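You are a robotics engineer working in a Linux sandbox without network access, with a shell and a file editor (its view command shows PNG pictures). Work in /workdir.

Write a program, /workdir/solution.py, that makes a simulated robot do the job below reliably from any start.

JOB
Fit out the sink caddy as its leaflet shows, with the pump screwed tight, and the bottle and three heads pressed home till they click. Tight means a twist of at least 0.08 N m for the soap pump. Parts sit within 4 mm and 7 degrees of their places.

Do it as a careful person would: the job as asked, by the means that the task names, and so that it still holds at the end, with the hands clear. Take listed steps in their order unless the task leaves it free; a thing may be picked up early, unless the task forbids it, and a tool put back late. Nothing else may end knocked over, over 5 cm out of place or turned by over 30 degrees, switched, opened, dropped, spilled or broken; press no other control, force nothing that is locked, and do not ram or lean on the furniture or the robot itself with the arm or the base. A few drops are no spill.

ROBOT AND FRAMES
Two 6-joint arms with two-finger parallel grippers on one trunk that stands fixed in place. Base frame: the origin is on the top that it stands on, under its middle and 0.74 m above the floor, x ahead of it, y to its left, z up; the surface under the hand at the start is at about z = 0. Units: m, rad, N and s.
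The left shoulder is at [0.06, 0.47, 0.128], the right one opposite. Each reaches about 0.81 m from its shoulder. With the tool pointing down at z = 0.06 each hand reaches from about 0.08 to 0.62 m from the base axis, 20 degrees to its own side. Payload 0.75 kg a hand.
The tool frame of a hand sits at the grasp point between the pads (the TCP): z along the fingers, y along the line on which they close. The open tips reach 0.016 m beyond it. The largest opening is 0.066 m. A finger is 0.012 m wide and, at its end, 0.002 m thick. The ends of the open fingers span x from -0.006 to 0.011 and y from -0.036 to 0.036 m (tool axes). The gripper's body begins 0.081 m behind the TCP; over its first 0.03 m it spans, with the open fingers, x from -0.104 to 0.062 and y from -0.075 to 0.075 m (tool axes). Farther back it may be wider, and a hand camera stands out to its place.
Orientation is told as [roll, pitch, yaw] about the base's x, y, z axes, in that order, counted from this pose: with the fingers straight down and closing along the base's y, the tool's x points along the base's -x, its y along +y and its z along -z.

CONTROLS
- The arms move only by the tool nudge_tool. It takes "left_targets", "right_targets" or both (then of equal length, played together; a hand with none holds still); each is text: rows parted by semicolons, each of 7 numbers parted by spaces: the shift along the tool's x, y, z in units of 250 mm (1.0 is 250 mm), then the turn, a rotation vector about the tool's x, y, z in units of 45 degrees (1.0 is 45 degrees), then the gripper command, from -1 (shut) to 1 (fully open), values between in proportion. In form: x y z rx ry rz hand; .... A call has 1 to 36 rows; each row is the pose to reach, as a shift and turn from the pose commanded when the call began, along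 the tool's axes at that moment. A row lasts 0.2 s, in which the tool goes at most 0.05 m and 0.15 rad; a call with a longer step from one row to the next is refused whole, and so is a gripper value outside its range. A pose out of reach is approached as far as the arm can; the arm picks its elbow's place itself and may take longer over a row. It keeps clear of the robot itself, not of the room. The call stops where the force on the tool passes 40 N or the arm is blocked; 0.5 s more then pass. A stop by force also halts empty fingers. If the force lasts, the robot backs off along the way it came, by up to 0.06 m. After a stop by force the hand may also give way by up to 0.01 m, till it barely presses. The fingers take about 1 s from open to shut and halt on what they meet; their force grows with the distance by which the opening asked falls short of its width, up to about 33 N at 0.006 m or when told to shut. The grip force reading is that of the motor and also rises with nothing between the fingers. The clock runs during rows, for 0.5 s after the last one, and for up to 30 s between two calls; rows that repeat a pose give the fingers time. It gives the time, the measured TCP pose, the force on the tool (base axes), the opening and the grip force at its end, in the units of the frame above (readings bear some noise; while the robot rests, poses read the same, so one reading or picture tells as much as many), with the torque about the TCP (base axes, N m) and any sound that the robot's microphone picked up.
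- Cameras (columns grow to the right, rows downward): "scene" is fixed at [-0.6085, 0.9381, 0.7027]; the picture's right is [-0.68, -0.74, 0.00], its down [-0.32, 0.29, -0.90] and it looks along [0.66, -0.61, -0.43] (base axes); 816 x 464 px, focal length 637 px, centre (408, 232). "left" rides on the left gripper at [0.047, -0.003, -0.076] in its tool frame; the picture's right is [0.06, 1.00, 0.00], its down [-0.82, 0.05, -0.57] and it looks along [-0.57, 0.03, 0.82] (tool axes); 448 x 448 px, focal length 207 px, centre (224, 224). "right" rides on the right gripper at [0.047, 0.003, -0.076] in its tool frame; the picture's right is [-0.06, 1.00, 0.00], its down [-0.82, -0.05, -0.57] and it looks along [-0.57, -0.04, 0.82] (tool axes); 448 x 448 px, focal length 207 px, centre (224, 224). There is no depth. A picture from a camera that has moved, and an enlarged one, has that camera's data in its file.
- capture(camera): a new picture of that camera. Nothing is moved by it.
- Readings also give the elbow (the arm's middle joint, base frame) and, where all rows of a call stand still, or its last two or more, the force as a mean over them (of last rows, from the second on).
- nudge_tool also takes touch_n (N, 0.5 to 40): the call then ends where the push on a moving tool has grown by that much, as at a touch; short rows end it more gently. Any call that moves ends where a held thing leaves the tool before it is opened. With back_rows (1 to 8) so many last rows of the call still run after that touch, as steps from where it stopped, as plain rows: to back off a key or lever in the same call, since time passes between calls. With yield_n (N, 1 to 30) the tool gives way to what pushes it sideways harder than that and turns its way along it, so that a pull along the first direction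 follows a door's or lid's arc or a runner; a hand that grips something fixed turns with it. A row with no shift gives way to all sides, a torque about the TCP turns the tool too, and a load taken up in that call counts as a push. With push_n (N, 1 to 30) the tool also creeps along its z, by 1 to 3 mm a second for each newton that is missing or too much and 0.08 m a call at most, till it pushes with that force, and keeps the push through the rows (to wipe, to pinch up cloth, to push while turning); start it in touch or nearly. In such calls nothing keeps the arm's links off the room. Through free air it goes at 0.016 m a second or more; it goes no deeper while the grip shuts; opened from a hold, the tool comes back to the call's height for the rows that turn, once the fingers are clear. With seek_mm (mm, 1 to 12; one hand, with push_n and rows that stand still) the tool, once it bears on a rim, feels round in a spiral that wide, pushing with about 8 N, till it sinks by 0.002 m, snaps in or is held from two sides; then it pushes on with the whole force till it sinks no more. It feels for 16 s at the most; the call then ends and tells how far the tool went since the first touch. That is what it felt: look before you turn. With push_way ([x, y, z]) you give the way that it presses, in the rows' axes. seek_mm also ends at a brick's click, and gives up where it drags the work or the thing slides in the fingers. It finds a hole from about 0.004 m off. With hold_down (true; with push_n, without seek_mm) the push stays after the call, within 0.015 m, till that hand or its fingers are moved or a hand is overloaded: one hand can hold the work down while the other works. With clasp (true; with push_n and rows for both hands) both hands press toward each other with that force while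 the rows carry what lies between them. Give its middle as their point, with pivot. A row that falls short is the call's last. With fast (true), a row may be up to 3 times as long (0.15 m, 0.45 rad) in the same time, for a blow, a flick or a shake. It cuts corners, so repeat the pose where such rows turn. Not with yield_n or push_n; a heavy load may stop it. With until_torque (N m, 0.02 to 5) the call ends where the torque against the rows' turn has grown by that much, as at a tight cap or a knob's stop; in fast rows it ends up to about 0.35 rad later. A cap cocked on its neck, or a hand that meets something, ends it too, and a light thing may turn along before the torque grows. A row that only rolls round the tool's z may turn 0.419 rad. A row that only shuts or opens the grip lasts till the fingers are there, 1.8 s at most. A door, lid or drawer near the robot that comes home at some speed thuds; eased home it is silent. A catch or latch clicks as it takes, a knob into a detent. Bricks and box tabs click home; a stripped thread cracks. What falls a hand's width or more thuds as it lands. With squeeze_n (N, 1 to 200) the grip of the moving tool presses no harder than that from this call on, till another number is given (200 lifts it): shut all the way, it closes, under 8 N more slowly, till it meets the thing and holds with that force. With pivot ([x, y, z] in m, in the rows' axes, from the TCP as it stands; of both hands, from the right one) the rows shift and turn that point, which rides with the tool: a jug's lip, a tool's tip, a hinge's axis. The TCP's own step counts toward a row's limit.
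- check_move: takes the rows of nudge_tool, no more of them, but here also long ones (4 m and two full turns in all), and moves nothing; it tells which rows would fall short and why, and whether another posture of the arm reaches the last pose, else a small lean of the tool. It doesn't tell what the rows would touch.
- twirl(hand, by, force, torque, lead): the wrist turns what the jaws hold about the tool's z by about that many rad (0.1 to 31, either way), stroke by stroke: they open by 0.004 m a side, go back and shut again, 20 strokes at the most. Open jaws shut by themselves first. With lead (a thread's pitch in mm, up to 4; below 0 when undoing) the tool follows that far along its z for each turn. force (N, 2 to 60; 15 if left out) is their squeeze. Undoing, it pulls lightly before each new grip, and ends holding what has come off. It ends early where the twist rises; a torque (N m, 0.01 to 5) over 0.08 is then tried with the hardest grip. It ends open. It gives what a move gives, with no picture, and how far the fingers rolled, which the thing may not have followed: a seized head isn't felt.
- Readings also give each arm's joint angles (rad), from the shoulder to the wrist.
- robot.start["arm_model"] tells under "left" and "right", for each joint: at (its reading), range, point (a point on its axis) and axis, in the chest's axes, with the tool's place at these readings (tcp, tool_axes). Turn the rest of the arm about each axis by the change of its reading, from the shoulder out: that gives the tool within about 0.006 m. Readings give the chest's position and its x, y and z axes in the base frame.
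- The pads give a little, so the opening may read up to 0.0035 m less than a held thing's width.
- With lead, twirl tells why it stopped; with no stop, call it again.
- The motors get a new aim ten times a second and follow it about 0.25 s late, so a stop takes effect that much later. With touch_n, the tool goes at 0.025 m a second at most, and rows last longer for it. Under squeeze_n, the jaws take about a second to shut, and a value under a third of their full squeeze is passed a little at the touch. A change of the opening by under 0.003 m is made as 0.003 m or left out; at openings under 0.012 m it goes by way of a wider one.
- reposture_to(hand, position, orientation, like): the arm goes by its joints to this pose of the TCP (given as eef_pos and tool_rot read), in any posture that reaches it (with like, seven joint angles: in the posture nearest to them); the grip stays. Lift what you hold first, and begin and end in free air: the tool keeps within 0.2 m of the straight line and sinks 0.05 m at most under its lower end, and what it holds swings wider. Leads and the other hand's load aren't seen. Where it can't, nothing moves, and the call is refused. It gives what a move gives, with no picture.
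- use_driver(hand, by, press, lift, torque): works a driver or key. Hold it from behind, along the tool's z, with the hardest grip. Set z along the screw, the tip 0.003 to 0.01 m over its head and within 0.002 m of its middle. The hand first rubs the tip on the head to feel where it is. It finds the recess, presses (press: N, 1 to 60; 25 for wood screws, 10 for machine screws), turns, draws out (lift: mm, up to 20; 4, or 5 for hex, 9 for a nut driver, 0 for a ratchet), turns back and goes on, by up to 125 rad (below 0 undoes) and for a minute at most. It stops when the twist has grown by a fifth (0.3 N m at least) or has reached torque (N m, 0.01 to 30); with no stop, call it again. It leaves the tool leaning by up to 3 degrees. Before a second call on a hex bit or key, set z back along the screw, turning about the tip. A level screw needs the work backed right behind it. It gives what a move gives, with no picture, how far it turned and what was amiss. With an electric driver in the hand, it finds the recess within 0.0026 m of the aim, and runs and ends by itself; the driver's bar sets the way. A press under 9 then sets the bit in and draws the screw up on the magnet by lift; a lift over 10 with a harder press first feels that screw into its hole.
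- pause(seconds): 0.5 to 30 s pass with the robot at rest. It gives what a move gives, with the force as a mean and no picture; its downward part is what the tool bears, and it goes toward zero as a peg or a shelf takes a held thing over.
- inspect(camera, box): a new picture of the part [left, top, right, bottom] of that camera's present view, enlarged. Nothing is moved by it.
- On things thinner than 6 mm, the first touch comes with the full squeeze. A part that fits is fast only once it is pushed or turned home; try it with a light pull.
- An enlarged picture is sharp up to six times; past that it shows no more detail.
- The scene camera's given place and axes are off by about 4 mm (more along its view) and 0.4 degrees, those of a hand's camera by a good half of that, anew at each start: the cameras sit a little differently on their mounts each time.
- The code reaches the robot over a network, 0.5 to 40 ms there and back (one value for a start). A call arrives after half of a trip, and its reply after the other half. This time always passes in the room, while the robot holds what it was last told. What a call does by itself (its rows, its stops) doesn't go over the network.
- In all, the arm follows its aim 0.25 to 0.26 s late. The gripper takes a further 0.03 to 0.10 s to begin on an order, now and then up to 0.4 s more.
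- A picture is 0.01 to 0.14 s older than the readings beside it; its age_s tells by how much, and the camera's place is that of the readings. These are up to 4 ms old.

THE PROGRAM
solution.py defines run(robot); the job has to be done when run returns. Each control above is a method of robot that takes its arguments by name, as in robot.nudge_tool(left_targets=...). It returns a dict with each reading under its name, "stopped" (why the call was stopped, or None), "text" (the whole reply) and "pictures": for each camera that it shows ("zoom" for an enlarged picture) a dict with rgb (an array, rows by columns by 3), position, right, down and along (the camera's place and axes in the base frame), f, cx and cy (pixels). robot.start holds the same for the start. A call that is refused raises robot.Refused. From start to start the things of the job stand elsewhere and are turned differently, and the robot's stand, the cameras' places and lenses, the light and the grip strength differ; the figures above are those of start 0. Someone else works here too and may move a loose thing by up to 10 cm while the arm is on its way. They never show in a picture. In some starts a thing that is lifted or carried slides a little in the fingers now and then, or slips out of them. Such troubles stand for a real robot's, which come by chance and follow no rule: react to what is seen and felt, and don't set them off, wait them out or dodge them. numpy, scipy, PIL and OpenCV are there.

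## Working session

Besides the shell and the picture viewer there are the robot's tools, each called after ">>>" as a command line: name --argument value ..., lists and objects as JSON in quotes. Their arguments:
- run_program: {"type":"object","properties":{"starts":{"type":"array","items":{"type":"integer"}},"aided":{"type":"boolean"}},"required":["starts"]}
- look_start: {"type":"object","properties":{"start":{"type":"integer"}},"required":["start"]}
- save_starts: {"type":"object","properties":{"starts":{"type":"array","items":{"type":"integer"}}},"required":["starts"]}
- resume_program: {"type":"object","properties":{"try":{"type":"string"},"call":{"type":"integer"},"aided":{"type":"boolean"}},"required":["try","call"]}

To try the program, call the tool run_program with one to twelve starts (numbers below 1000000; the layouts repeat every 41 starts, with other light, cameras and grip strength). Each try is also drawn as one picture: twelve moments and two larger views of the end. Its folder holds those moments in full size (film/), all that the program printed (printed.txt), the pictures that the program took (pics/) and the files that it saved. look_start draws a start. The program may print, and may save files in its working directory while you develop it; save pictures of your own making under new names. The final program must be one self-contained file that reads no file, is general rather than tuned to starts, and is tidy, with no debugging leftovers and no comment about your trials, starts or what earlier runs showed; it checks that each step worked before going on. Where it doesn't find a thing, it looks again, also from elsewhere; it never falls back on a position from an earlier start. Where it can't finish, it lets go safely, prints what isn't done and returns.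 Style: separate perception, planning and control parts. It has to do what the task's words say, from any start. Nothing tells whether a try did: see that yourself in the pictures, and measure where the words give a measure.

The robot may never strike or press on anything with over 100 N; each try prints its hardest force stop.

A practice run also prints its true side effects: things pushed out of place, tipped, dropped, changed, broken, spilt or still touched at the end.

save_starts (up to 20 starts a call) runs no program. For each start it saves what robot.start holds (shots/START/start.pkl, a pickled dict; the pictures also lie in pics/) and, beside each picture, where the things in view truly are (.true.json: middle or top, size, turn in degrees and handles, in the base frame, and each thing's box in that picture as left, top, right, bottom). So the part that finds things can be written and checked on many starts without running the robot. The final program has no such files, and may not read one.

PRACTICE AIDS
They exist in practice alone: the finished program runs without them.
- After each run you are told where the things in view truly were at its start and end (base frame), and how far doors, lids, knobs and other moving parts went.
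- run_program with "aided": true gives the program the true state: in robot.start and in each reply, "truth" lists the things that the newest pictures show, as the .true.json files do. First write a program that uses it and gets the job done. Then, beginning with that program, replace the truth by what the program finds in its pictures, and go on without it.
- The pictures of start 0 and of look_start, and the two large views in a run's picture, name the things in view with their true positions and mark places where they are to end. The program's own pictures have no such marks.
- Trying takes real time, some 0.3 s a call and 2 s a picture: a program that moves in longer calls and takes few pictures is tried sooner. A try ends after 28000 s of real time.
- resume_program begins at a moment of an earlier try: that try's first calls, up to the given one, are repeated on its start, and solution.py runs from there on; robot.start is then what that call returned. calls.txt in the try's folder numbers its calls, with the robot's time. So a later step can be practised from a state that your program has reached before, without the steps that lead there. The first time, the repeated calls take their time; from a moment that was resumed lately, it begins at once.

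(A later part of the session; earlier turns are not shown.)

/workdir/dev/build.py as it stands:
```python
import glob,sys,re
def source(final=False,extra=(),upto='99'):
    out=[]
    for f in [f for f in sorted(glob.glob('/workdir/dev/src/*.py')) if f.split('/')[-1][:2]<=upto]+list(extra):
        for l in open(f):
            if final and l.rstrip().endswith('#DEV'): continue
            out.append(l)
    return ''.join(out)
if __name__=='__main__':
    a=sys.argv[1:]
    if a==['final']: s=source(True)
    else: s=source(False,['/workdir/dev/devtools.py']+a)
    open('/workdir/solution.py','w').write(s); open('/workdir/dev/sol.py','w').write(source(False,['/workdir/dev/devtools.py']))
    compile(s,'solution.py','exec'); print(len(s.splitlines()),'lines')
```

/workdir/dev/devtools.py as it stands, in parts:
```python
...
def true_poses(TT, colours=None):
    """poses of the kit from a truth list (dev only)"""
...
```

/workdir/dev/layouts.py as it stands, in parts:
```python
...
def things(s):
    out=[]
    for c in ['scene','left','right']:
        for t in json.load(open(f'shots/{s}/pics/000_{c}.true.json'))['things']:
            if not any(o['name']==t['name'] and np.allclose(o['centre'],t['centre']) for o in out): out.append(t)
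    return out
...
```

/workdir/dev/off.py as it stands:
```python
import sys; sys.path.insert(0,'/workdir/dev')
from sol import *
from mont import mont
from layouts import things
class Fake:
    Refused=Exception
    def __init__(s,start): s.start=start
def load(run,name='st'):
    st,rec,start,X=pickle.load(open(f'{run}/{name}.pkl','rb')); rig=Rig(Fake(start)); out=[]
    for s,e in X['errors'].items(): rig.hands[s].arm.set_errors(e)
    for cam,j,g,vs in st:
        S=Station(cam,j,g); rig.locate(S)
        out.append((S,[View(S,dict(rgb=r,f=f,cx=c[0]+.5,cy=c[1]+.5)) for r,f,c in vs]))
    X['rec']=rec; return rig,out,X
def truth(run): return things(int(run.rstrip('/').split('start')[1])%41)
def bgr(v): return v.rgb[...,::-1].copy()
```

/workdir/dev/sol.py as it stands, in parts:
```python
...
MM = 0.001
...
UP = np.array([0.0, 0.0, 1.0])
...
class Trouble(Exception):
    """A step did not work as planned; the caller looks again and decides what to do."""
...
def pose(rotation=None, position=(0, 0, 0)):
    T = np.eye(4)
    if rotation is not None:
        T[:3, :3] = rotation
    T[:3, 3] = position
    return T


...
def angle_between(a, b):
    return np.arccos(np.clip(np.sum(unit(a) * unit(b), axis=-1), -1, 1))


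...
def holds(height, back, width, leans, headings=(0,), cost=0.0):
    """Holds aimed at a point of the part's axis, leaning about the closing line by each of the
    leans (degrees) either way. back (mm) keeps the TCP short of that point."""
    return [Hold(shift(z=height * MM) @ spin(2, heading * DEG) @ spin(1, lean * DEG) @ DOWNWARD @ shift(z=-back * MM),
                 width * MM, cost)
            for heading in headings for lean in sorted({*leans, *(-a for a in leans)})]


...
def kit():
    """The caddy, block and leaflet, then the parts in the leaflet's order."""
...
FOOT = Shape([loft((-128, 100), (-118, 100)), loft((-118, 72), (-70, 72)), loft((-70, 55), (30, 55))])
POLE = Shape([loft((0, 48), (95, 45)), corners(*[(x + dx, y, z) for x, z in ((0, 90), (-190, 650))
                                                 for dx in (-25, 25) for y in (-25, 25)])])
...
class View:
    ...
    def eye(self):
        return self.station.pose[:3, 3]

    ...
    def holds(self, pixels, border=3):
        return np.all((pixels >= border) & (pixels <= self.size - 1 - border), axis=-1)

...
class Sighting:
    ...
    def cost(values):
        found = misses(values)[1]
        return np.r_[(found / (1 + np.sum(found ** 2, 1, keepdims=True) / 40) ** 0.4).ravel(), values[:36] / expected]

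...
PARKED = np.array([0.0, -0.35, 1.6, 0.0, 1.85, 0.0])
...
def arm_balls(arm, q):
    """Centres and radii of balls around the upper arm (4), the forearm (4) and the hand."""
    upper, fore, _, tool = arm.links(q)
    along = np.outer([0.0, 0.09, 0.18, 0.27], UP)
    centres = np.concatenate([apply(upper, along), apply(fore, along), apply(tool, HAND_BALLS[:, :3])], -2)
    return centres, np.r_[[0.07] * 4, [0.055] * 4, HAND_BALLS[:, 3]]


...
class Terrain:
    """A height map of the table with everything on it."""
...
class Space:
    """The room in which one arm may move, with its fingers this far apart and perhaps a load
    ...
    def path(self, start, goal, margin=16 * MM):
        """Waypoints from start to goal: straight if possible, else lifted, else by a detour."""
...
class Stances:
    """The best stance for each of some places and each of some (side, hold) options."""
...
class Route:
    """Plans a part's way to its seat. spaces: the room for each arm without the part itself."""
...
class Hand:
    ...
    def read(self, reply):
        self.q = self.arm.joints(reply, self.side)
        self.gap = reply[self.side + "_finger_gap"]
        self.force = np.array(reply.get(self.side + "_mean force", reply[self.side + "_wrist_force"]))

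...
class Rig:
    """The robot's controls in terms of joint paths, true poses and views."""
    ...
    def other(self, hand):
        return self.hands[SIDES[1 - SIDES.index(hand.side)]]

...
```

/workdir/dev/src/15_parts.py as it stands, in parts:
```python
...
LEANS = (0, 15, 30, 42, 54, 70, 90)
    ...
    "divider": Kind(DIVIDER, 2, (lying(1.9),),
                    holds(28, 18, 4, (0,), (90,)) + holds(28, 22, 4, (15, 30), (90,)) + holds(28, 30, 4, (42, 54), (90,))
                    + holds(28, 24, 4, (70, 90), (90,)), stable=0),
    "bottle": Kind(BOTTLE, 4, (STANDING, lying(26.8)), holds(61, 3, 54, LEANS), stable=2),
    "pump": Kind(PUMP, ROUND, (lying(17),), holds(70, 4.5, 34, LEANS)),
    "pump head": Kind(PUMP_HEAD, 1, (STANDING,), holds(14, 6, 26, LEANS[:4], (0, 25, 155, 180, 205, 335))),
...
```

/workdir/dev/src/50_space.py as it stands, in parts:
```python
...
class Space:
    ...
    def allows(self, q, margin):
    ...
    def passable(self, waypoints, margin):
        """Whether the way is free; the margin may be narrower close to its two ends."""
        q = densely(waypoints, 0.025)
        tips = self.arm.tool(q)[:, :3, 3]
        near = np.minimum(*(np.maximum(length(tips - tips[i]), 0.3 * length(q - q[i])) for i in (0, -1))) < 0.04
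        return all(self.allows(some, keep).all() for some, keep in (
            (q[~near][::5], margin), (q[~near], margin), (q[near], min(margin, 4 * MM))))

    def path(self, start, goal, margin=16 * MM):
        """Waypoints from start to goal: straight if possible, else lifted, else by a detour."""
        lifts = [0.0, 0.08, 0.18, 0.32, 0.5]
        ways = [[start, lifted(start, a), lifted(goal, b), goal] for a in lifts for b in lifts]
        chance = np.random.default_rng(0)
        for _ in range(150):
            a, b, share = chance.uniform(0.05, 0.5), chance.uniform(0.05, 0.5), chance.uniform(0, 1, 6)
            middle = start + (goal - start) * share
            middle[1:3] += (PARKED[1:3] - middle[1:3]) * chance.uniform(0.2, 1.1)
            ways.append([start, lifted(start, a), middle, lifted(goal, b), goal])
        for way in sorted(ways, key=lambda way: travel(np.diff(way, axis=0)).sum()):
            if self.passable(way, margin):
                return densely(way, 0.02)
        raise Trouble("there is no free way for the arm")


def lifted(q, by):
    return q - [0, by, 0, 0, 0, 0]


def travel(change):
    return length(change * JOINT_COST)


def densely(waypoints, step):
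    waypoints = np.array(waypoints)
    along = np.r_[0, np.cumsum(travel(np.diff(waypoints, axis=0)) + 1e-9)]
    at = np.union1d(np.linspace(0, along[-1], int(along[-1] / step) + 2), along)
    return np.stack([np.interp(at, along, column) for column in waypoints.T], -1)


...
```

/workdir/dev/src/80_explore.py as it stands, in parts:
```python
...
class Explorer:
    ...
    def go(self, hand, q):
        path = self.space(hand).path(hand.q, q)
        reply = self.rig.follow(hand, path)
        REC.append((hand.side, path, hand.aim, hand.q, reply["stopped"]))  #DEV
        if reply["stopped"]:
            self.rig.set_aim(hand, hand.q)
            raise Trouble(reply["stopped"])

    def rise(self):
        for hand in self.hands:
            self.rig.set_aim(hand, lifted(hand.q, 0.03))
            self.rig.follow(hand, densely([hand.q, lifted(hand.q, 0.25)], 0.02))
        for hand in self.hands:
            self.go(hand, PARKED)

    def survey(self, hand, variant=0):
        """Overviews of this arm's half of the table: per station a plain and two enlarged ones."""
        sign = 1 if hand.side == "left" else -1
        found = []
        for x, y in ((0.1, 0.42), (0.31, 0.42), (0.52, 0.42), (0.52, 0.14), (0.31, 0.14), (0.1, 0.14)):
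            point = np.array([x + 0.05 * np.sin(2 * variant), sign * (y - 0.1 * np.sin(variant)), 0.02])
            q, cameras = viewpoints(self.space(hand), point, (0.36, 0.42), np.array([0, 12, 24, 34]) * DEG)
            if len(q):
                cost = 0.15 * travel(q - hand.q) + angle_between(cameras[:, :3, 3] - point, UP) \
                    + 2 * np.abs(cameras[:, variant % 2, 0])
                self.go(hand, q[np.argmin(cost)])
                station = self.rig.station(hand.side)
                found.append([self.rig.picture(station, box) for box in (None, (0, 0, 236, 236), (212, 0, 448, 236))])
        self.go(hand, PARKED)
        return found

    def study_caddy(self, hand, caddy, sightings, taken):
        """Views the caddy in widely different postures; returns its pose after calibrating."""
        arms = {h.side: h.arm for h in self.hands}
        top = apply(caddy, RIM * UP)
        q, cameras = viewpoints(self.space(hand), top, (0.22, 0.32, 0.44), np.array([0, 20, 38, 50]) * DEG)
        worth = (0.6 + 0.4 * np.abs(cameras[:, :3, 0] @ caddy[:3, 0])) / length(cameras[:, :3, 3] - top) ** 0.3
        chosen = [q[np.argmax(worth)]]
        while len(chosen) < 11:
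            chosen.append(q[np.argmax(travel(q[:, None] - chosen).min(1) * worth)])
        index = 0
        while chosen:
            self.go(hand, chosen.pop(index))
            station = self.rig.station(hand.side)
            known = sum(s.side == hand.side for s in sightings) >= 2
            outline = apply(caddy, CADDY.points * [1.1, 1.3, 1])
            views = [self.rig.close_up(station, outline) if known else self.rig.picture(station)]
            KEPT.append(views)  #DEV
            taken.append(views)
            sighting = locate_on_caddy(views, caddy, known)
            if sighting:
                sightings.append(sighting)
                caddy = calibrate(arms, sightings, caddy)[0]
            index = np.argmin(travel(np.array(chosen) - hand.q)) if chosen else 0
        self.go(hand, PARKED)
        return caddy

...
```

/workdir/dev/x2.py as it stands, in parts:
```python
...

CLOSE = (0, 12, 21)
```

```bash
cd /workdir; cat dev/layouts.py dev/mont.py; python3 dev/build.py; python3 - <<'E'
import sys; sys.path.insert(0,'dev')
from off import *
for t in things(0): print({k:(np.round(v,3).tolist() if isinstance(v,(list,float)) else v) for k,v in t.items()})
E
ls runs | tail -20; ls runs/014_start12 runs/014_start21
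```

```text
import json,glob,pickle,numpy as np,cv2,os
def things(s):
    out=[]
    for c in ['scene','left','right']:
        for t in json.load(open(f'shots/{s}/pics/000_{c}.true.json'))['things']:
            if not any(o['name']==t['name'] and np.allclose(o['centre'],t['centre']) for o in out): out.append(t)
    return out
if __name__=='__main__':
    S=sorted(int(x) for x in os.listdir('shots'))
    for s in [0,1,2,3,41,42,82]:
        print('---',s)
        for t in things(s): print('  ',t['name'],t['centre'],t['size'],t['yaw'],t['tilt'],t['foot_top_z'])
    from collections import defaultdict
    D=defaultdict(list)
    for s in S:
        for t in things(s): D[t['name']].append((s,t))
    for n,L in D.items():
        c=np.array([t['centre'] for s,t in L])
        print(n,len(L),c.min(0),c.max(0),set((tuple(t['size']),t['tilt'],tuple(t['foot_top_z'])) for s,t in L))
import sys,cv2,numpy as np
def mont(files,out,cols=3,rot=False,size=None,label=True):
    ims=[cv2.imread(f) if isinstance(f,str) else f for f in files]
    if rot: ims=[cv2.rotate(i,cv2.ROTATE_180) for i in ims]
    if size: ims=[cv2.resize(i,(size,int(size*i.shape[0]/i.shape[1])),interpolation=cv2.INTER_AREA if size<i.shape[1] else cv2.INTER_CUBIC) for i in ims]
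    H=max(i.shape[0] for i in ims);W=max(i.shape[1] for i in ims)
    rows=(len(ims)+cols-1)//cols
    o=np.zeros((rows*H,cols*W,3),np.uint8)
    for k,i in enumerate(ims):
        i=i.copy()
        if label and isinstance(files[k],str): cv2.putText(i,files[k].split('/')[-1][:-4],(3,14),0,0.5,(0,0,255),1)
        o[k//cols*H:k//cols*H+i.shape[0],k%cols*W:k%cols*W+i.shape[1]]=i
    cv2.imwrite(out,o)
if __name__=='__main__':
    import argparse
    a=argparse.ArgumentParser();a.add_argument('files',nargs='+');a.add_argument('-o',default='/workdir/dev/m.png');a.add_argument('-c',type=int,default=3);a.add_argument('-r',action='store_true');a.add_argument('-s',type=int)
    a=a.parse_args(); mont(a.files,a.o,a.c,a.r,a.s)
1512 lines
{'name': 'sink caddy', 'centre': [0.373, 0.043, 0.021], 'size': [0.3, 0.088, 0.042], 'yaw': -85.0, 'tilt': 0, 'foot_top_z': [0.0, 0.042], 'box': [360, 215, 463, 284]}
{'name': 'caddy divider', 'centre': [0.391, 0.422, 0.032], 'size': [0.004, 0.069, 0.056], 'yaw': -98.0, 'tilt': 0, 'foot_top_z': [0.004, 0.06], 'box': [255, 279, 272, 310]}
{'name': 'caddy divider', 'centre': [0.385, 0.378, 0.032], 'size': [0.004, 0.069, 0.056], 'yaw': -98.0, 'tilt': 0, 'foot_top_z': [0.004, 0.06], 'box': [276, 273, 293, 303]}
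{'name': 'washing-up pad', 'centre': [0.208, 0.243, 0.013], 'size': [0.026, 0.056, 0.085], 'yaw': -88.0, 'tilt': 90, 'foot_top_z': [0.0, 0.026], 'box': [369, 294, 416, 327]}
{'name': 'washing-up pad', 'centre': [0.08, 0.143, 0.013], 'size': [0.026, 0.056, 0.085], 'yaw': -88.0, 'tilt': 90, 'foot_top_z': [0.0, 0.026], 'box': [452, 305, 497, 330]}
{'name': 'washing-up pad', 'centre': [0.239, 0.026, 0.013], 'size': [0.026, 0.056, 0.085], 'yaw': 166.0, 'tilt': 90, 'foot_top_z': [0.0, 0.026], 'box': [435, 255, 477, 283]}
{'name': 'dish brush handle', 'centre': [0.36, -0.154, 0.054], 'size': [0.026, 0.026, 0.107], 'yaw': -66.0, 'tilt': 0, 'foot_top_z': [0.0, 0.107], 'box': [466, 193, 477, 235]}
{'name': 'cup brush handle', 'centre': [0.287, -0.175, 0.064], 'size': [0.026, 0.026, 0.127], 'yaw': -64.0, 'tilt': 0, 'foot_top_z': [0.0, 0.127], 'box': [493, 191, 506, 241]}
{'name': 'dish soap bottle', 'centre': [0.212, 0.497, 0.027], 'size': [0.054, 0.054, 0.096], 'yaw': 81.0, 'tilt': 90, 'foot_top_z': [0.0, 0.054], 'box': [252, 329, 311, 381]}
{'name': 'soap pump', 'centre': [0.276, 0.289, 0.017], 'size': [0.034, 0.034, 0.104], 'yaw': -80.0, 'tilt': 90, 'foot_top_z': [0.0, 0.034], 'box': [359, 292, 370, 299]}
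{'name': 'pump head', 'centre': [0.106, 0.269, 0.011], 'size': [0.053, 0.026, 0.021], 'yaw': 79.0, 'tilt': 0, 'foot_top_z': [0.0, 0.021], 'box': [405, 328, 431, 345]}
{'name': 'dish brush head', 'centre': [0.368, -0.226, 0.022], 'size': [0.042, 0.042, 0.043], 'yaw': -173.0, 'tilt': 0, 'foot_top_z': [0.0, 0.043], 'box': [480, 205, 496, 226]}
{'name': 'cup brush head', 'centre': [0.237, -0.346, 0.02], 'size': [0.04, 0.04, 0.06], 'yaw': -19.0, 'tilt': 90, 'foot_top_z': [0.0, 0.04], 'box': [546, 209, 569, 230]}
{'name': 'caddy leaflet', 'centre': [0.559, 0.087, 0.133], 'size': [0.42, 0.193, 0.265], 'yaw': -88.0, 'tilt': 0, 'foot_top_z': [0.0, 0.265], 'box': [251, 131, 431, 276]}
{'name': 'packing block', 'centre': [0.385, 0.378, 0.034], 'size': [0.15, 0.088, 0.068], 'yaw': -98.0, 'tilt': 0, 'foot_top_z': [0.0, 0.068], 'box': [243, 264, 327, 326]}
008_start0
008_start3
008_start4
008_start5
009_start0
010_start0
010_start4
010_start9
011_start0
012_start0
012_start4
013_start0
013_start7
014_start0
014_start12
014_start15
014_start21
015_start0
015_start4
016_start4
runs/014_start12:
calls.txt
close.pkl
film
film.png
pics
printed.txt
solution.py
st.pkl

runs/014_start21:
calls.txt
film
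film.png
pics
printed.txt
solution.py
st.pkl
```

View /workdir/start0/pics/000_scene.png

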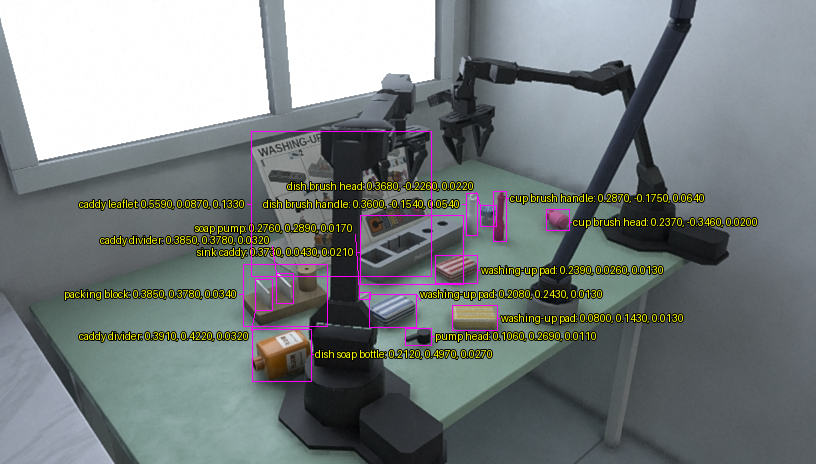

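```bash
cd /workdir; cat > dev/t21.py <<'E'
from off import *
s=0
start=pickle.load(open(f'shots/{s}/start.pkl','rb')); rig=Rig(Fake(start)); P=true_poses(things(s)); K=kit()
for n,T in P.items(): K[n].pose=T
fx=[(POLE,np.eye(4))]+[(FOOT,h.arm.base) for h in rig.hands.values()]
K['bottle'].pose=K['caddy'].pose@K['bottle'].seat
for name in ('first divider','pump'):
    p=K[name]; seat=p.parent.pose@p.seat
    terrain=Terrain(fx+[(t.shape,t.pose) for t in K.values() if t is not p and t.pose is not None])
    spaces={sd:Space(h.arm,terrain,arm_balls(rig.other(h).arm,PARKED)) for sd,h in rig.hands.items()}
    R=Route(spaces,p,seat,{})
    print(name,p.pose[:3],'\nseat',R.finishes.cost[0])
    st=Stances(spaces,R.options,[p.pose],p.kind.symmetries,.045,.25); print('pick',st.cost[0])
    h=p.kind.holds[len(p.kind.holds)//2 if name=='pump' else 0]
    print((p.pose@h.tool)[:3]); print((seat@h.tool)[:3])
E
python3 dev/t21.py
```

```text
first divider [[-0.14  0.99  0.    0.39]
 [-0.99 -0.14  0.    0.42]
 [ 0.    0.    1.    0.  ]] 
seat [inf inf inf inf inf inf inf inf inf inf inf inf inf inf inf inf inf inf inf inf inf inf inf inf inf inf]
pick [0.    inf 0.02 0.03 0.1   inf  inf 0.19  inf  inf  inf  inf  inf  inf  inf  inf  inf  inf  inf  inf  inf  inf  inf  inf  inf  inf]
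[[-0.99  0.14  0.    0.39]
 [ 0.14  0.99 -0.    0.42]
 [-0.    0.   -1.    0.05]]
[[-1.   -0.09  0.    0.37]
 [-0.09  1.    0.    0.08]
 [-0.    0.   -1.    0.05]]
pump [[-0.   -0.98 -0.17  0.29]
 [ 0.   -0.17  0.98  0.24]
 [-1.    0.    0.    0.02]] 
seat [inf inf inf inf inf inf inf inf inf inf inf inf inf inf inf inf inf inf inf inf inf inf inf inf inf inf]
pick [0.2  0.25 0.38  inf  inf  inf  inf  inf  inf 0.5  0.38 0.25 0.2   inf  inf  inf  inf  inf  inf  inf  inf  inf  inf  inf  inf  inf]
[[ 0.   -0.98  0.17  0.27]
 [-0.   -0.17 -0.98  0.31]
 [ 1.    0.   -0.    0.02]]
[[-0.09  1.    0.    0.36]
 [ 1.    0.09 -0.    0.16]
 [-0.    0.   -1.    0.1 ]]
```

```bash
cd /workdir; python3 - <<'E'
import re
p='dev/src/15_parts.py'; s=open(p).read()
s=s.replace('''holds(28, 18, 4, (0,), (90,)) + holds(28, 22, 4, (15, 30), (90,)) + holds(28, 30, 4, (42, 54), (90,))
                    + holds(28, 24, 4, (70, 90), (90,)), stable=0),''','''holds(50, 8.5, 4, LEANS[:4], (90,)) + holds(28, 32, 4, (42, 54), (90,), 0.3)
                    + holds(28, 28, 4, (70, 90), (90,), 0.3), stable=0),''')
s=s.replace('holds(70, 4.5, 34, LEANS)','holds(73, 9, 34, LEANS)')
open(p,'w').write(s)
E
python3 dev/build.py; (python3 dev/t20.py $(seq 0 20) > /tmp/a.txt &  python3 dev/t20.py $(seq 21 40) > /tmp/b.txt; wait); cat /tmp/a.txt /tmp/b.txt
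```

```text
1512 lines
0 8s l0>l0 | l0>l0 | l35>l54 | l20>l70! | l0>l0 | r14>r14 | r0>r0 | r14>r14 | r48>r41 | l36>l53_l0>l0 | l20>l70_l14>l14 | l36>l53_l0>l0
1 9s l29>l29 | FAIL | l48'>l41 | l20>l70! | r14'>r14 | r0>r0 | r0>r0 | r0>r0 | r35>r54 | l36>l53_l14>l14 | r0>r0_r48>r41_r0>r0 | r36>r53_r0>r0
2 10s l0>l0 | l0>l0 | l48>l41 | FAIL | r14>r14 | r30>r30 | r29>r29 | r30>r30 | r20>r70! | l36>l53_l14>l14 | l36>l53_l0>l0 | l36>l53_l0>l0
3 10s l0>l0 | l0>l0 | l36>l53 | l20>l70! | l30>l30 | r14>r14 | r0>r0 | r14>r14 | l20>l70! | l20>l70_l0>l0 | l36>l53_l14>l14 | l20'>l70_l0>l0
4 12s l0>l0 | l0>l0 | l0>l0_l47>l42 | l20>l70! | r0>r0 | r30>r30 | r0>r0_l0>l0 | ? | FAIL | l36>l53_l0>l0 | l20>l70_l14>l14 | l36>l53_l0>l0
5 8s l14>l14 | l30>l30 | l0>l0_l47>l42 | FAIL | r29>r29 | r0>r0 | r0>r0 | r0>r0 | r48>r41 | l36>l53_r14>r14 | l36>l53_r0>r0 | l36>l53_r0>r0
6 7s l0>l0 | l0>l0 | l0>l0_l47>l42 | l20'>l70! | l0>l0 | r14>r14 | r0>r0 | r14>r14 | r48>r41 | l36>l53_l0>l0 | l36>l53_l14>l14 | l36>l53_l0>l0
7 10s l29>l29 | FAIL | r36>r53 | r0>r0_r48>r41 | r14>r14 | r0>r0 | r0>r0 | r0>r0 | r48>r41 | l36>l53_l14>l14 | r0>r0_r48>r41_r14>r14 | l35>l54_r0>r0
8 13s l30>l30 | l14>l14 | l0>l0_l47>l42 | l48>l41 | l41>l41 | r30>r30 | r0>r0_l0>l0 | l0>l0 | r36>r53 | l20>l70_r14>r14 | r36>r53_r14>r14 | FAIL
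9 12s l0>l0 | l0>l0 | l36>l53 | l0>l0_l48>l41 | r30>r30 | r0>r0 | r0>r0 | r0>r0 | r20>r70! | l35>l54_l0>l0 | l36>l53_l14>l14 | l0>l0_l48>l41_l0>l0
10 10s l29>l29 | l14>l14 | l48>l41 | l20>l70! | r0>r0 | r14>r14 | r29>r29 | r14>r14 | r0>r0_r48>r41 | l36>l53_r0>r0 | l36>l53_r14>r14 | l36>l53_r14>r14
11 11s l14>l14 | l30>l30 | l0>l0_l47>l42 | l20>l70! | r14>r14 | r0>r0 | r0>r0 | r0>r0 | r20>r70 | l36>l53_l14>l14 | FAIL | r36>r53_r0>r0
12 15s l42>l42 | l29>l29 | r36'>r53_r0>r0 | r20>r70! | r0>r0 | r30>r30 | r14>r14_l0>l0 | r30>r30 | r0>r0_l48>l41 | l48>l41_r14>r14 | l36>l53_r14>r14 | FAIL
13 12s l0>l0 | l14>l14 | l20>l70! | l20>l70! | r30>r30 | r0>r0 | r0>r0 | r14>r14 | r36'>r53 | l36>l53_l0>l0 | l36>l53_l14>l14 | l36>l53_r0>r0
14 13s l0>l0 | l0>l0 | l20>l70! | l20>l70! | r0>r0_l0>l0 | r14>r14 | r14>r14 | r14>r14 | r48>r41 | l36>l53_l0>l0 | l36>l53_l14>l14 | l35>l54_l14>l14
15 8s l0>l0 | l0>l0 | l35>l54 | l36>l53! | r14>r14 | r0>r0 | r0>r0 | r0>r0 | r35>r54 | l36>l53_l0>l0 | l48>l41_l14>l14 | l36>l53_l0>l0
16 9s l41'>l41! | l14>l14 | l0>l0_l47>l42 | l20>l70! | r0>r0 | r0>r0 | r14>r14 | r0>r0 | r48>r41 | l36>l53_r0>r0 | l35>l54_r14>r14 | l36>l53_r0>r0
17 6s l0>l0 | l0>l0 | r47>r42 | FAIL | r0>r0 | r30>r30 | r42>r42 | r30>r30 | r36>r53 | l20>l70_l0>l0 | l20>l70_l0>l0 | l20>l70_l0>l0
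18 9s l14>l14 | l29>l29! | r35>r54 | l48>l41 | l0>l0 | r0>r0 | r0>r0 | r0>r0 | r36'>r53 | l35>l54_l14>l14 | l36>l53_r14>r14 | l35>l54_r0>r0
19 8s l0>l0 | l29>l29 | l35>l54 | l20>l70! | r30>r30 | r0>r0 | r0>r0 | r0>r0 | r48'>r41 | l36>l53_l0>l0 | l36>l53_l14>l14 | l36>l53_r0>r0
20 11s l29>l29 | l29>l29 | l47>l42 | l0>l0_r48>r41 | r14>r14 | r0>r0 | r0>r0 | r0>r0 | r20'>r70 | l36>l53_r0>r0 | r20>r70_r14>r14 | l36>l53_r0>r0
21 13s l0>l0 | l0>l0 | l48>l41 | l0>l0_l48>l41 | l14>l14 | r0>r0 | r0>r0 | l0>l0 | r48'>r41 | l0>l0_l36>l53_l0>l0 | l20>l70_l14>l14 | l0>l0_l48>l41_l0>l0
22 9s l29>l29 | l41>l41! | r0>r0_r47>r42 | r20>r70! | l14>l14 | r0>r0 | r0>r0 | ? | r48>r41 | l20>l70_l14>l14 | r36>r53_r14>r14 | r20>r70_r0>r0
23 10s FAIL | l41>l41 | l47>l42_r0>r0 | l20>l70! | r0>r0 | r14>r14 | r29>r29 | r30>r30 | r48>r41 | l48>l41_r0>r0 | r36>r53_r14>r14 | r36>r53_r14>r14
24 9s FAIL | FAIL | r48'>r41 | l0>l0_r48>r41 | r0>r0 | r14>r14 | r29>r29 | r14>r14 | r48>r41 | r20>r70_r0>r0 | l36>l53_r14>r14 | l35>l54_r0>r0
25 9s l14>l14 | l0>l0 | l48>l41 | l48>l41 | r0>r0 | r30>r30 | r42>r42 | l0>l0 | r0>r0_r48>r41 | l36>l53_r0>r0 | l20>l70_r14>r14 | l36>l53_l0>l0
26 9s l0>l0 | l0>l0 | r0>r0_l48>l41 | r20>r70! | r0>r0_l14>l14 | r53>r53 | r53>r53 | l0>l0 | l48>l41 | l36'>l53_l14>l14 | l36>l53_l0>l0 | ?
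27 10s FAIL | FAIL | r0>r0_r47>r42 | FAIL | r0>r0 | r0>r0 | r0>r0 | r0>r0 | r0>r0_r48>r41 | l36>l53_r0>r0 | l35>l54_r14>r14 | l36>l53_r0>r0
28 6s l14>l14 | l29>l29 | r48>r41 | l20>l70! | r29>r29 | r0>r0 | r0>r0 | r0>r0 | r36>r53 | l35>l54_r14>r14 | l36>l53_r0>r0 | l20>l70_r0>r0
29 7s l0>l0 | l14>l14 | l35>l54 | l0>l0_l48>l41 | l14>l14 | r0>r0 | r0>r0 | r0>r0 | r36>r53 | l20>l70_l0>l0 | l36>l53_l14>l14 | l36>l53_r14>r14
30 8s l0>l0 | l29>l29 | l35>l54 | l48>l41 | r14>r14 | r0>r0 | r0>r0 | r0>r0 | r0>r0_r48>r41 | FAIL | l36>l53_l14>l14 | r20>r70_r0>r0
31 8s l29>l29 | l41>l41! | l48>l41 | l0>l0_l48>l41 | r14>r14 | r0>r0 | r0>r0 | r0>r0 | r48>r41 | r20>r70_r0>r0 | l36>l53_r14>r14 | l36>l53_r0>r0
32 5s l14>l14 | l29>l29 | l47>l42 | FAIL | r14>r14 | r0>r0 | r0>r0 | r0>r0 | r48>r41 | l36>l53_l14>l14 | l14>l14 | ?
33 9s l14>l14 | l29>l29 | r0>r0_r48>r41 | l48>l41 | r14>r14 | r0>r0 | r0>r0 | r0>r0 | r48>r41 | l36>l53_l14>l14 | l36>l53_r0>r0 | r36>r53_r0>r0
34 10s l0>l0 | l14>l14 | l20>l70_l0>l0 | l20>l70! | r14>r14 | r0>r0 | r0>r0 | r0>r0 | r48>r41 | r36>r53_r0>r0 | l20>l70_l14>l14 | l36>l53_l14>l14
35 10s FAIL | FAIL | l0>l0_r47>r42 | l0>l0_r48>r41 | r0>r0 | r0>r0 | r14>r14 | r0>r0 | r35>r54 | l36>l53_r0>r0 | r36>r53_r14>r14 | l20>l70_r0>r0
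36 10s FAIL | FAIL | r35'>r54 | ? | r0>r0 | r0>r0 | r0>r0 | r0>r0 | r48>r41 | l35>l54_r0>r0 | r20>r20_r48>r41_r14>r14 | l36>l53_r0>r0
37 7s l0>l0 | l0>l0 | l20'>l70! | r48>r41 | l0>l0 | r0>r0 | r0>r0 | ? | r36>r53 | l36>l53_l0>l0 | l20>l70_l14>l14 | l36>l53_l0>l0
38 8s l0>l0 | l0>l0 | FAIL | l0>l0_l48>l41 | r30>r30 | r0>r0 | r0>r0 | r14>r14 | r48>r41 | l36>l53_l0>l0 | l36>l53_l14>l14 | l36>l53_l14>l14
39 10s l0>l0 | l0>l0 | l20>l70_l14>l14 | l0>l0_l48>l41 | l0>l0 | r30>r30 | r42>r42 | r30>r30 | r36>r53 | l36>l53_l0>l0 | l36>l53_l14>l14 | l35>l54_l0>l0
40 10s l41>l41! | l29>l29 | r20>r70! | l20>l70! | r0>r0 | r0>r0 | r14>r14 | r0>r0 | r36>r53 | l36>l53_r14>r14 | l36>l53_r14>r14 | l20>l70_r14>r14
```

```bash
cd /workdir; cat dev/x3.py; ls runs/*/log.pkl; ls dev
```

```text
def run(robot):
    cv2.setNumThreads(1); ex = Explorer(robot); rig = ex.rig; ex.rise(); rng = np.random.default_rng(1); out = []
    for h in ex.hands:
        sg = 1 if h.side == 'left' else -1
        for k in range(7):
            while True:
                T = shift(rng.uniform(0.12, 0.33), sg * rng.uniform(-0.08, 0.35), 0.25) @ spin(2, rng.uniform(-3, 3)) @ spin(1, rng.choice([0, 0.6])) @ DOWNWARD
                q, room = h.arm.solve(np.array([T, raised(T, -0.05)]))
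                if room.min() > 0.1 and ex.space(h).allows(q, 0.02).all(): break
            ex.go(h, q[0]); aim0 = h.aim
            def note(tag, qt, r): out.append((h.side, k, tag, qt, h.aim, h.q, r[h.side + '_wrist_force'], r[h.side + '_wrist_torque'], r.get(h.side + '_mean force')))
            note('go', q[0], rig.send(h, np.array([h.aim] * 3)))
            z = 0
            for dz in (-0.02, -0.005, -0.003, -0.003, 0, 0, 0, -0.003, -0.003, 0, 0):
                z += dz; qt = h.arm.solve(raised(T, z))[0]; e = qt - h.q; sag, lag = h.arm.droop(qt)
                state = np.clip((h.aim - h.q + sag) / lag, -1, 1)
                act = np.abs(e) > np.array([.8, .8, 1, 2, 2, 4]) * 1e-3
                aim = h.aim + act * (e + lag * (np.sign(e) - state) * 0.8)
                n = 2 if abs(dz) < 0.01 else 4
                note('step%g' % dz, qt, rig.send(h, np.linspace(h.aim, aim, n + 1)[1:]))
        ex.go(h, PARKED)
    pickle.dump((out, robot.start), open('servo.pkl', 'wb'))
runs/008_start0/log.pkl
runs/008_start5/log.pkl
runs/010_start0/log.pkl
runs/010_start4/log.pkl
runs/010_start9/log.pkl
runs/011_start0/log.pkl
runs/013_start0/log.pkl
runs/013_start7/log.pkl
__pycache__
base0.py
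build.py
devtools.py
geo0.py
layouts.py
leaf.py
m.png
meas.py
mont.py
off.py
plan.py
plan0.png
plan1.png
sol.py
src
st0.pkl
st4.pkl
st9.pkl
t1.py
t10.py
t11.py
t12.py
t13.py
t14.py
t15.py
t16.py
t17.py
t2.py
t20.py
t21.py
t3.py
t4.py
t5.py
t6.py
t7.py
t8.py
x1.py
x2.py
x3.py
x4.py
```

```bash
cd /workdir; python3 - <<'E'
p='dev/src/50_space.py'; s=open(p).read()
a=s.index('    def path(self'); b=s.index('def lifted(')
s=s[:a]+'''    def path(self, start, goal):
        """Waypoints from start to goal: straight if possible, else lifted, else by a detour."""
        escape = lifted(start, 0.02 * np.arange(20)[:, None])
        clear = np.argmax(self.allows(escape, 4 * MM))
        start, lifts = escape[clear], [0.0, 0.08, 0.18, 0.32, 0.5]
        ways = [[start, lifted(start, a), lifted(goal, b), goal] for a in lifts for b in lifts]
        chance = np.random.default_rng(0)
        for _ in range(150):
            a, b, share = chance.uniform(0.05, 0.5), chance.uniform(0.05, 0.5), chance.uniform(0, 1, 6)
            middle = start + (goal - start) * share
            middle[1:3] += (PARKED[1:3] - middle[1:3]) * chance.uniform(0.2, 1.1)
            ways.append([start, lifted(start, a), middle, lifted(goal, b), goal])
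        ways.sort(key=lambda way: travel(np.diff(way, axis=0)).sum())
        for margin, way in itertools.product((16 * MM, 9 * MM, 5 * MM), ways):
            if self.passable(way, margin):
                return densely([*escape[:clear], *way], 0.02)
        raise Trouble("there is no free way for the arm")


'''+s[b:]
s=s.replace("return q - [0, by, 0, 0, 0, 0]","return q - by * np.array([0, 1, 0, 0, 0, 0])")
open(p,'w').write(s)
p='dev/src/80_explore.py'; s=open(p).read()
s=s.replace('''    def rise(self):''','''    def reached(self, hand, q):
        """Like go, for a posture that can be done without."""
        try:
            self.go(hand, q)
        except Trouble as trouble:
            print("   not reached:", trouble)  #DEV
            return False
        return True

    def rise(self):''')
s=s.replace('''            if len(q):
                cost = 0.15 * travel(q - hand.q) + angle_between(cameras[:, :3, 3] - point, UP) \\
                    + 2 * np.abs(cameras[:, variant % 2, 0])
                self.go(hand, q[np.argmin(cost)])
''','''            cost = 0.15 * travel(q - hand.q) + angle_between(cameras[:, :3, 3] - point, UP) \\
                + 2 * np.abs(cameras[:, variant % 2, 0])
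            if len(q) and self.reached(hand, q[np.argmin(cost)]):
''')
s=s.replace('''        index = 0
        while chosen:
            self.go(hand, chosen.pop(index))
            station''','''        while chosen:
            index = np.argmin(travel(np.array(chosen) - hand.q)) if len(chosen) < 11 else 0
            if not self.reached(hand, chosen.pop(index)):
                continue
            station''')
s=s.replace('''            index = np.argmin(travel(np.array(chosen) - hand.q)) if chosen else 0
''','')
open(p,'w').write(s)
p='dev/x2.py'; s=open(p).read(); s=s.replace('CLOSE = (0, 12, 21)','CLOSE = ()'); open(p,'w').write(s)
E
python3 dev/build.py dev/x2.py
```

```text
1557 lines
```

>>> run_program --starts '[1,2,3,5,7,8]'

```text
start 1: the program ran to its end; ended at 171 s after 104 calls; force stops 0; side effects: none; picture: runs/017_start1/film.png
truly, at the start (base frame, m): sink caddy middle [0.327, -0.105, 0.021], turned -89.0 degrees; caddy divider middle [0.471, 0.219, 0.032], turned -95.0 degrees; caddy divider middle [0.468, 0.174, 0.032], turned -95.0 degrees; washing-up pad middle [0.428, 0.373, 0.013], turned -164.0 degrees; washing-up pad middle [0.446, -0.073, 0.013], turned 173.0 degrees; washing-up pad middle [0.192, -0.111, 0.013], turned 19.0 degrees; dish brush handle middle [0.402, -0.373, 0.054], turned -76.0 degrees; cup brush handle middle [0.325, -0.367, 0.064], turned -99.0 degrees; dish soap bottle middle [0.186, 0.15, 0.027], turned -161.0 degrees; soap pump middle [0.159, 0.03, 0.017], turned -18.0 degrees; pump head middle [0.27, -0.304, 0.011], turned -127.0 degrees; dish brush head middle [0.556, -0.462, 0.022], turned 88.0 degrees; cup brush head middle [0.391, -0.429, 0.02], turned -6.0 degrees;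 packing block middle [0.468, 0.174, 0.034], turned -95.0 degrees; caddy leaflet middle [0.619, -0.136, 0.133], turned -89.0 degrees
truly, at the end (base frame, m): sink caddy middle [0.327, -0.105, 0.021], turned -89.0 degrees; caddy divider middle [0.471, 0.219, 0.032], turned -95.0 degrees; caddy divider middle [0.468, 0.174, 0.032], turned -95.0 degrees; washing-up pad middle [0.428, 0.373, 0.013], turned -164.0 degrees; washing-up pad middle [0.446, -0.073, 0.013], turned 173.0 degrees; washing-up pad middle [0.192, -0.111, 0.013], turned 19.0 degrees; dish brush handle middle [0.402, -0.373, 0.054], turned -76.0 degrees; cup brush handle middle [0.325, -0.367, 0.064], turned -99.0 degrees; dish soap bottle middle [0.186, 0.15, 0.027], turned -161.0 degrees; soap pump middle [0.159, 0.03, 0.017], turned -18.0 degrees; pump head middle [0.27, -0.304, 0.011], turned -127.0 degrees; dish brush head middle [0.556, -0.462, 0.022], turned 88.0 degrees; cup brush head middle [0.391, -0.429, 0.02], turned -6.0 degrees
calibration 0 [13, 14] [1.2 1.4 1.5 1.1 1.7 1.7 2.2 2.  3.2 2.4 0.7 1.3 2.3 1.4 2.1 1.  1.2 2.1 5.3 1.6 3.6 2.2 1.3 2.1 2.8 1.9 2.1]
cpu 10.659974743

start 2: the program ran to its end; ended at 163 s after 103 calls; force stops 0; side effects: none; picture: runs/017_start2/film.png
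truly, at the start (base frame, m): sink caddy middle [0.341, 0.05, 0.021], turned 118.0 degrees; caddy divider middle [0.417, 0.352, 0.032], turned -88.0 degrees; caddy divider middle [0.419, 0.307, 0.032], turned -88.0 degrees; washing-up pad middle [0.096, 0.23, 0.013], turned 34.0 degrees; washing-up pad middle [0.338, 0.573, 0.013], turned 149.0 degrees; washing-up pad middle [0.298, 0.357, 0.013], turned -134.0 degrees; dish brush handle middle [0.412, -0.149, 0.054], turned -96.0 degrees; cup brush handle middle [0.393, -0.197, 0.064], turned -97.0 degrees; dish soap bottle middle [0.145, 0.034, 0.027], turned -58.0 degrees; soap pump middle [0.354, 0.308, 0.017], turned 99.0 degrees; pump head middle [0.098, -0.205, 0.011], turned 159.0 degrees; dish brush head middle [0.297, -0.19, 0.022], turned 76.0 degrees; cup brush head middle [0.463, -0.212, 0.02], turned -165.0 degrees; packing block middle [0.419, 0.307, 0.034], turned -88.0 degrees; caddy leaflet middle [0.61, 0.125, 0.133], turned -88.0 degrees
truly, at the end (base frame, m): sink caddy middle [0.341, 0.05, 0.021], turned 118.0 degrees; caddy divider middle [0.417, 0.352, 0.032], turned -88.0 degrees; caddy divider middle [0.419, 0.307, 0.032], turned -88.0 degrees; washing-up pad middle [0.096, 0.23, 0.013], turned 34.0 degrees; washing-up pad middle [0.338, 0.573, 0.013], turned 149.0 degrees; washing-up pad middle [0.298, 0.357, 0.013], turned -134.0 degrees; dish brush handle middle [0.412, -0.149, 0.054], turned -96.0 degrees; cup brush handle middle [0.393, -0.197, 0.064], turned -97.0 degrees; dish soap bottle middle [0.145, 0.034, 0.027], turned -58.0 degrees; soap pump middle [0.354, 0.308, 0.017], turned 99.0 degrees; pump head middle [0.098, -0.205, 0.011], turned 159.0 degrees; dish brush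 head middle [0.297, -0.19, 0.022], turned 76.0 degrees; cup brush head middle [0.463, -0.212, 0.02], turned -165.0 degrees; packing block middle [0.419, 0.307, 0.034], turned -88.0 degrees
   not reached: stopped in row 29 (right hand): the arm was blocked (upper arm on something outside); the commanded pose is now the measured one
calibration 0 [14, 12] [ 2.   1.7  3.4  2.7  2.  10.2  3.8  4.8  1.7  2.4  3.2  4.3  3.3  7.   1.2  2.3  1.4  0.7  1.9  1.8  1.4  2.1  2.3  1.3  2.4  1.6]
cpu 11.403285828

start 3: the program ran to its end; ended at 162 s after 102 calls; force stops 0; side effects: none; picture: runs/017_start3/film.png
truly, at the start (base frame, m): sink caddy middle [0.316, 0.123, 0.021], turned -90.0 degrees; caddy divider middle [0.394, 0.44, 0.032], turned -78.0 degrees; caddy divider middle [0.404, 0.396, 0.032], turned -78.0 degrees; washing-up pad middle [0.047, 0.169, 0.013], turned 96.0 degrees; washing-up pad middle [0.2, 0.071, 0.013], turned 173.0 degrees; washing-up pad middle [0.181, 0.221, 0.013], turned -58.0 degrees; dish brush handle middle [0.402, -0.159, 0.054], turned -105.0 degrees; cup brush handle middle [0.455, -0.245, 0.064], turned -92.0 degrees; dish soap bottle middle [0.293, 0.39, 0.027], turned 103.0 degrees; soap pump middle [0.42, 0.08, 0.017], turned -179.0 degrees; pump head middle [0.219, -0.134, 0.011], turned 115.0 degrees; dish brush head middle [0.397, -0.287, 0.022], turned 108.0 degrees; cup brush head middle [0.157, -0.009, 0.02], turned -164.0 degrees; packing block middle [0.404, 0.396, 0.034], turned -78.0 degrees; caddy leaflet middle [0.6, 0.201, 0.133], turned -87.0 degrees
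truly, at the end (base frame, m): sink caddy middle [0.316, 0.123, 0.021], turned -90.0 degrees; caddy divider middle [0.394, 0.44, 0.032], turned -78.0 degrees; caddy divider middle [0.404, 0.396, 0.032], turned -78.0 degrees; washing-up pad middle [0.047, 0.169, 0.013], turned 96.0 degrees; washing-up pad middle [0.2, 0.071, 0.013], turned 173.0 degrees; washing-up pad middle [0.181, 0.221, 0.013], turned -58.0 degrees; dish brush handle middle [0.402, -0.159, 0.054], turned -105.0 degrees; cup brush handle middle [0.455, -0.245, 0.064], turned -92.0 degrees; dish soap bottle middle [0.293, 0.39, 0.027], turned 103.0 degrees; soap pump middle [0.42, 0.08, 0.017], turned -179.0 degrees; pump head middle [0.219, -0.134, 0.011], turned 115.0 degrees; dish brush head middle [0.397, -0.287, 0.022], turned 108.0 degrees; cup brush head middle [0.157, -0.009, 0.02], turned -164.0 degrees; packing block middle [0.404, 0.396, 0.034], turned -78.0 degrees
calibration 0 [14, 13] [1.8 1.  0.9 0.9 2.3 3.4 0.8 3.  1.6 2.4 2.  0.9 2.4 2.1 1.6 1.3 1.9 1.5 1.4 1.8 2.4 1.3 4.3 1.3 2.1 2.8 1.4]
cpu 10.131887481

start 5: the program ran to its end; ended at 160 s after 102 calls; force stops 0; side effects: none; picture: runs/017_start5/film.png
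truly, at the start (base frame, m): sink caddy middle [0.383, -0.07, 0.021], turned -107.0 degrees; caddy divider middle [0.513, 0.296, 0.032], turned -108.0 degrees; caddy divider middle [0.499, 0.253, 0.032], turned -108.0 degrees; washing-up pad middle [0.152, 0.304, 0.013], turned -154.0 degrees; washing-up pad middle [0.375, 0.348, 0.013], turned 61.0 degrees; washing-up pad middle [0.203, -0.105, 0.013], turned -113.0 degrees; dish brush handle middle [0.297, -0.332, 0.054], turned -91.0 degrees; cup brush handle middle [0.34, -0.352, 0.064], turned -89.0 degrees; dish soap bottle middle [0.109, 0.093, 0.027], turned -122.0 degrees; soap pump middle [0.448, 0.174, 0.017], turned -13.0 degrees; pump head middle [0.13, -0.234, 0.011], turned -101.0 degrees; dish brush head middle [0.347, -0.493, 0.022], turned -145.0 degrees; cup brush head middle [0.233, -0.318, 0.02], turned -89.0 degrees; packing block middle [0.499, 0.253, 0.034], turned -108.0 degrees; caddy leaflet middle [0.617, -0.126, 0.133], turned -88.0 degrees
truly, at the end (base frame, m): sink caddy middle [0.383, -0.07, 0.021], turned -107.0 degrees; caddy divider middle [0.513, 0.296, 0.032], turned -108.0 degrees; caddy divider middle [0.499, 0.253, 0.032], turned -108.0 degrees; washing-up pad middle [0.152, 0.304, 0.013], turned -154.0 degrees; washing-up pad middle [0.375, 0.348, 0.013], turned 61.0 degrees; washing-up pad middle [0.203, -0.105, 0.013], turned -113.0 degrees; dish brush handle middle [0.297, -0.332, 0.054], turned -91.0 degrees; cup brush handle middle [0.34, -0.352, 0.064], turned -89.0 degrees; dish soap bottle middle [0.109, 0.093, 0.027], turned -122.0 degrees; soap pump middle [0.448, 0.174, 0.017], turned -13.0 degrees; pump head middle [0.13, -0.234, 0.011], turned -101.0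 degrees; dish brush head middle [0.347, -0.493, 0.022], turned -145.0 degrees; cup brush head middle [0.233, -0.318, 0.02], turned -89.0 degrees; packing block middle [0.499, 0.253, 0.034], turned -108.0 degrees
calibration 0 [14, 15] [2.2 1.3 2.1 1.6 0.9 2.  0.7 1.8 2.  2.1 1.7 1.8 2.3 1.6 2.6 3.4 1.6 2.6 1.1 0.6 1.5 8.8 1.9 3.9 2.8 1.8 1.8 1.  3. ]
cpu 11.422477493

start 7: the program ran to its end; ended at 160 s after 103 calls; force stops 0; side effects: none; picture: runs/017_start7/film.png
truly, at the start (base frame, m): sink caddy middle [0.352, -0.1, 0.021], turned -89.0 degrees; caddy divider middle [0.312, 0.218, 0.032], turned -89.0 degrees; caddy divider middle [0.313, 0.173, 0.032], turned -89.0 degrees; washing-up pad middle [0.044, 0.221, 0.013], turned -163.0 degrees; washing-up pad middle [0.466, -0.069, 0.013], turned -170.0 degrees; washing-up pad middle [0.185, 0.307, 0.013], turned 113.0 degrees; dish brush handle middle [0.269, -0.321, 0.054], turned -103.0 degrees; cup brush handle middle [0.34, -0.333, 0.064], turned -123.0 degrees; dish soap bottle middle [0.187, 0.123, 0.027], turned -51.0 degrees; soap pump middle [0.134, -0.07, 0.017], turned -75.0 degrees; pump head middle [0.225, -0.063, 0.011], turned -43.0 degrees; dish brush head middle [0.237, -0.185, 0.022], turned 161.0 degrees; cup brush head middle [0.434, -0.373, 0.02], turned 139.0 degrees; packing block middle [0.313, 0.173, 0.034], turned -89.0 degrees
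truly, at the end (base frame, m): sink caddy middle [0.352, -0.1, 0.021], turned -89.0 degrees; caddy divider middle [0.312, 0.218, 0.032], turned -89.0 degrees; caddy divider middle [0.313, 0.173, 0.032], turned -89.0 degrees; washing-up pad middle [0.044, 0.221, 0.013], turned -163.0 degrees; washing-up pad middle [0.466, -0.069, 0.013], turned -170.0 degrees; washing-up pad middle [0.185, 0.307, 0.013], turned 113.0 degrees; dish brush handle middle [0.269, -0.321, 0.054], turned -103.0 degrees; cup brush handle middle [0.34, -0.333, 0.064], turned -123.0 degrees; dish soap bottle middle [0.187, 0.123, 0.027], turned -51.0 degrees; soap pump middle [0.134, -0.07, 0.017], turned -75.0 degrees; pump head middle [0.225, -0.063, 0.011], turned -43.0 degrees; dish brush head middle [0.237, -0.185, 0.022], turned 161.0 degrees; cup brush head middle [0.434, -0.373, 0.02], turned 139.0 degrees; packing block middle [0.313, 0.173, 0.034], turned -89.0 degrees
calibration 0 [13, 14] [2.  1.9 1.3 1.1 1.6 3.8 1.9 1.3 4.3 4.1 1.3 1.5 0.8 5.1 1.2 2.  1.5 1.6 0.8 1.1 1.2 1.7 2.1 8.2 0.9 0.9 0.8]
cpu 10.529147344

start 8: the program ran to its end; ended at 152 s after 102 calls; force stops 0; side effects: none; picture: runs/017_start8/film.png
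truly, at the start (base frame, m): sink caddy middle [0.408, 0.01, 0.021], turned 89.0 degrees; caddy divider middle [0.525, 0.35, 0.032], turned -102.0 degrees; caddy divider middle [0.515, 0.306, 0.032], turned -102.0 degrees; washing-up pad middle [0.363, 0.265, 0.013], turned -28.0 degrees; washing-up pad middle [0.103, 0.13, 0.013], turned 128.0 degrees; washing-up pad middle [0.218, -0.096, 0.013], turned -113.0 degrees; dish brush handle middle [0.395, -0.285, 0.054], turned -75.0 degrees; cup brush handle middle [0.483, -0.266, 0.064], turned -120.0 degrees; dish soap bottle middle [0.187, 0.327, 0.027], turned -62.0 degrees; soap pump middle [0.375, 0.402, 0.017], turned -151.0 degrees; pump head middle [0.257, 0.109, 0.011], turned -87.0 degrees; dish brush head middle [0.312, 0.023, 0.022], turned -103.0 degrees; cup brush head middle [0.229, -0.199, 0.02], turned 171.0 degrees; caddy leaflet middle [0.609, -0.007, 0.133], turned -89.0 degrees; packing block middle [0.515, 0.306, 0.034], turned -102.0 degrees
truly, at the end (base frame, m): sink caddy middle [0.408, 0.01, 0.021], turned 89.0 degrees; caddy divider middle [0.525, 0.35, 0.032], turned -102.0 degrees; caddy divider middle [0.515, 0.306, 0.032], turned -102.0 degrees; washing-up pad middle [0.363, 0.265, 0.013], turned -28.0 degrees; washing-up pad middle [0.103, 0.13, 0.013], turned 128.0 degrees; washing-up pad middle [0.218, -0.096, 0.013], turned -113.0 degrees; dish brush handle middle [0.395, -0.285, 0.054], turned -75.0 degrees; cup brush handle middle [0.483, -0.266, 0.064], turned -120.0 degrees; dish soap bottle middle [0.187, 0.327, 0.027], turned -62.0 degrees; soap pump middle [0.375, 0.402, 0.017], turned -151.0 degrees; pump head middle [0.257, 0.109, 0.011], turned -87.0 degrees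; dish brush head middle [0.312, 0.023, 0.022], turned -103.0 degrees; cup brush head middle [0.229, -0.199, 0.02], turned 171.0 degrees; packing block middle [0.515, 0.306, 0.034], turned -102.0 degrees
calibration 0 [15, 15] [ 2.8  2.6  2.   1.5  2.3  1.7  1.9  3.3  1.8 11.8  6.5  1.4  2.4  0.7  2.1  3.   2.3  1.9  1.4  1.5  0.9  2.1  4.5  1.4  2.9  2.4  2.3  1.4  2.1  1.3]
cpu 10.206985373
```

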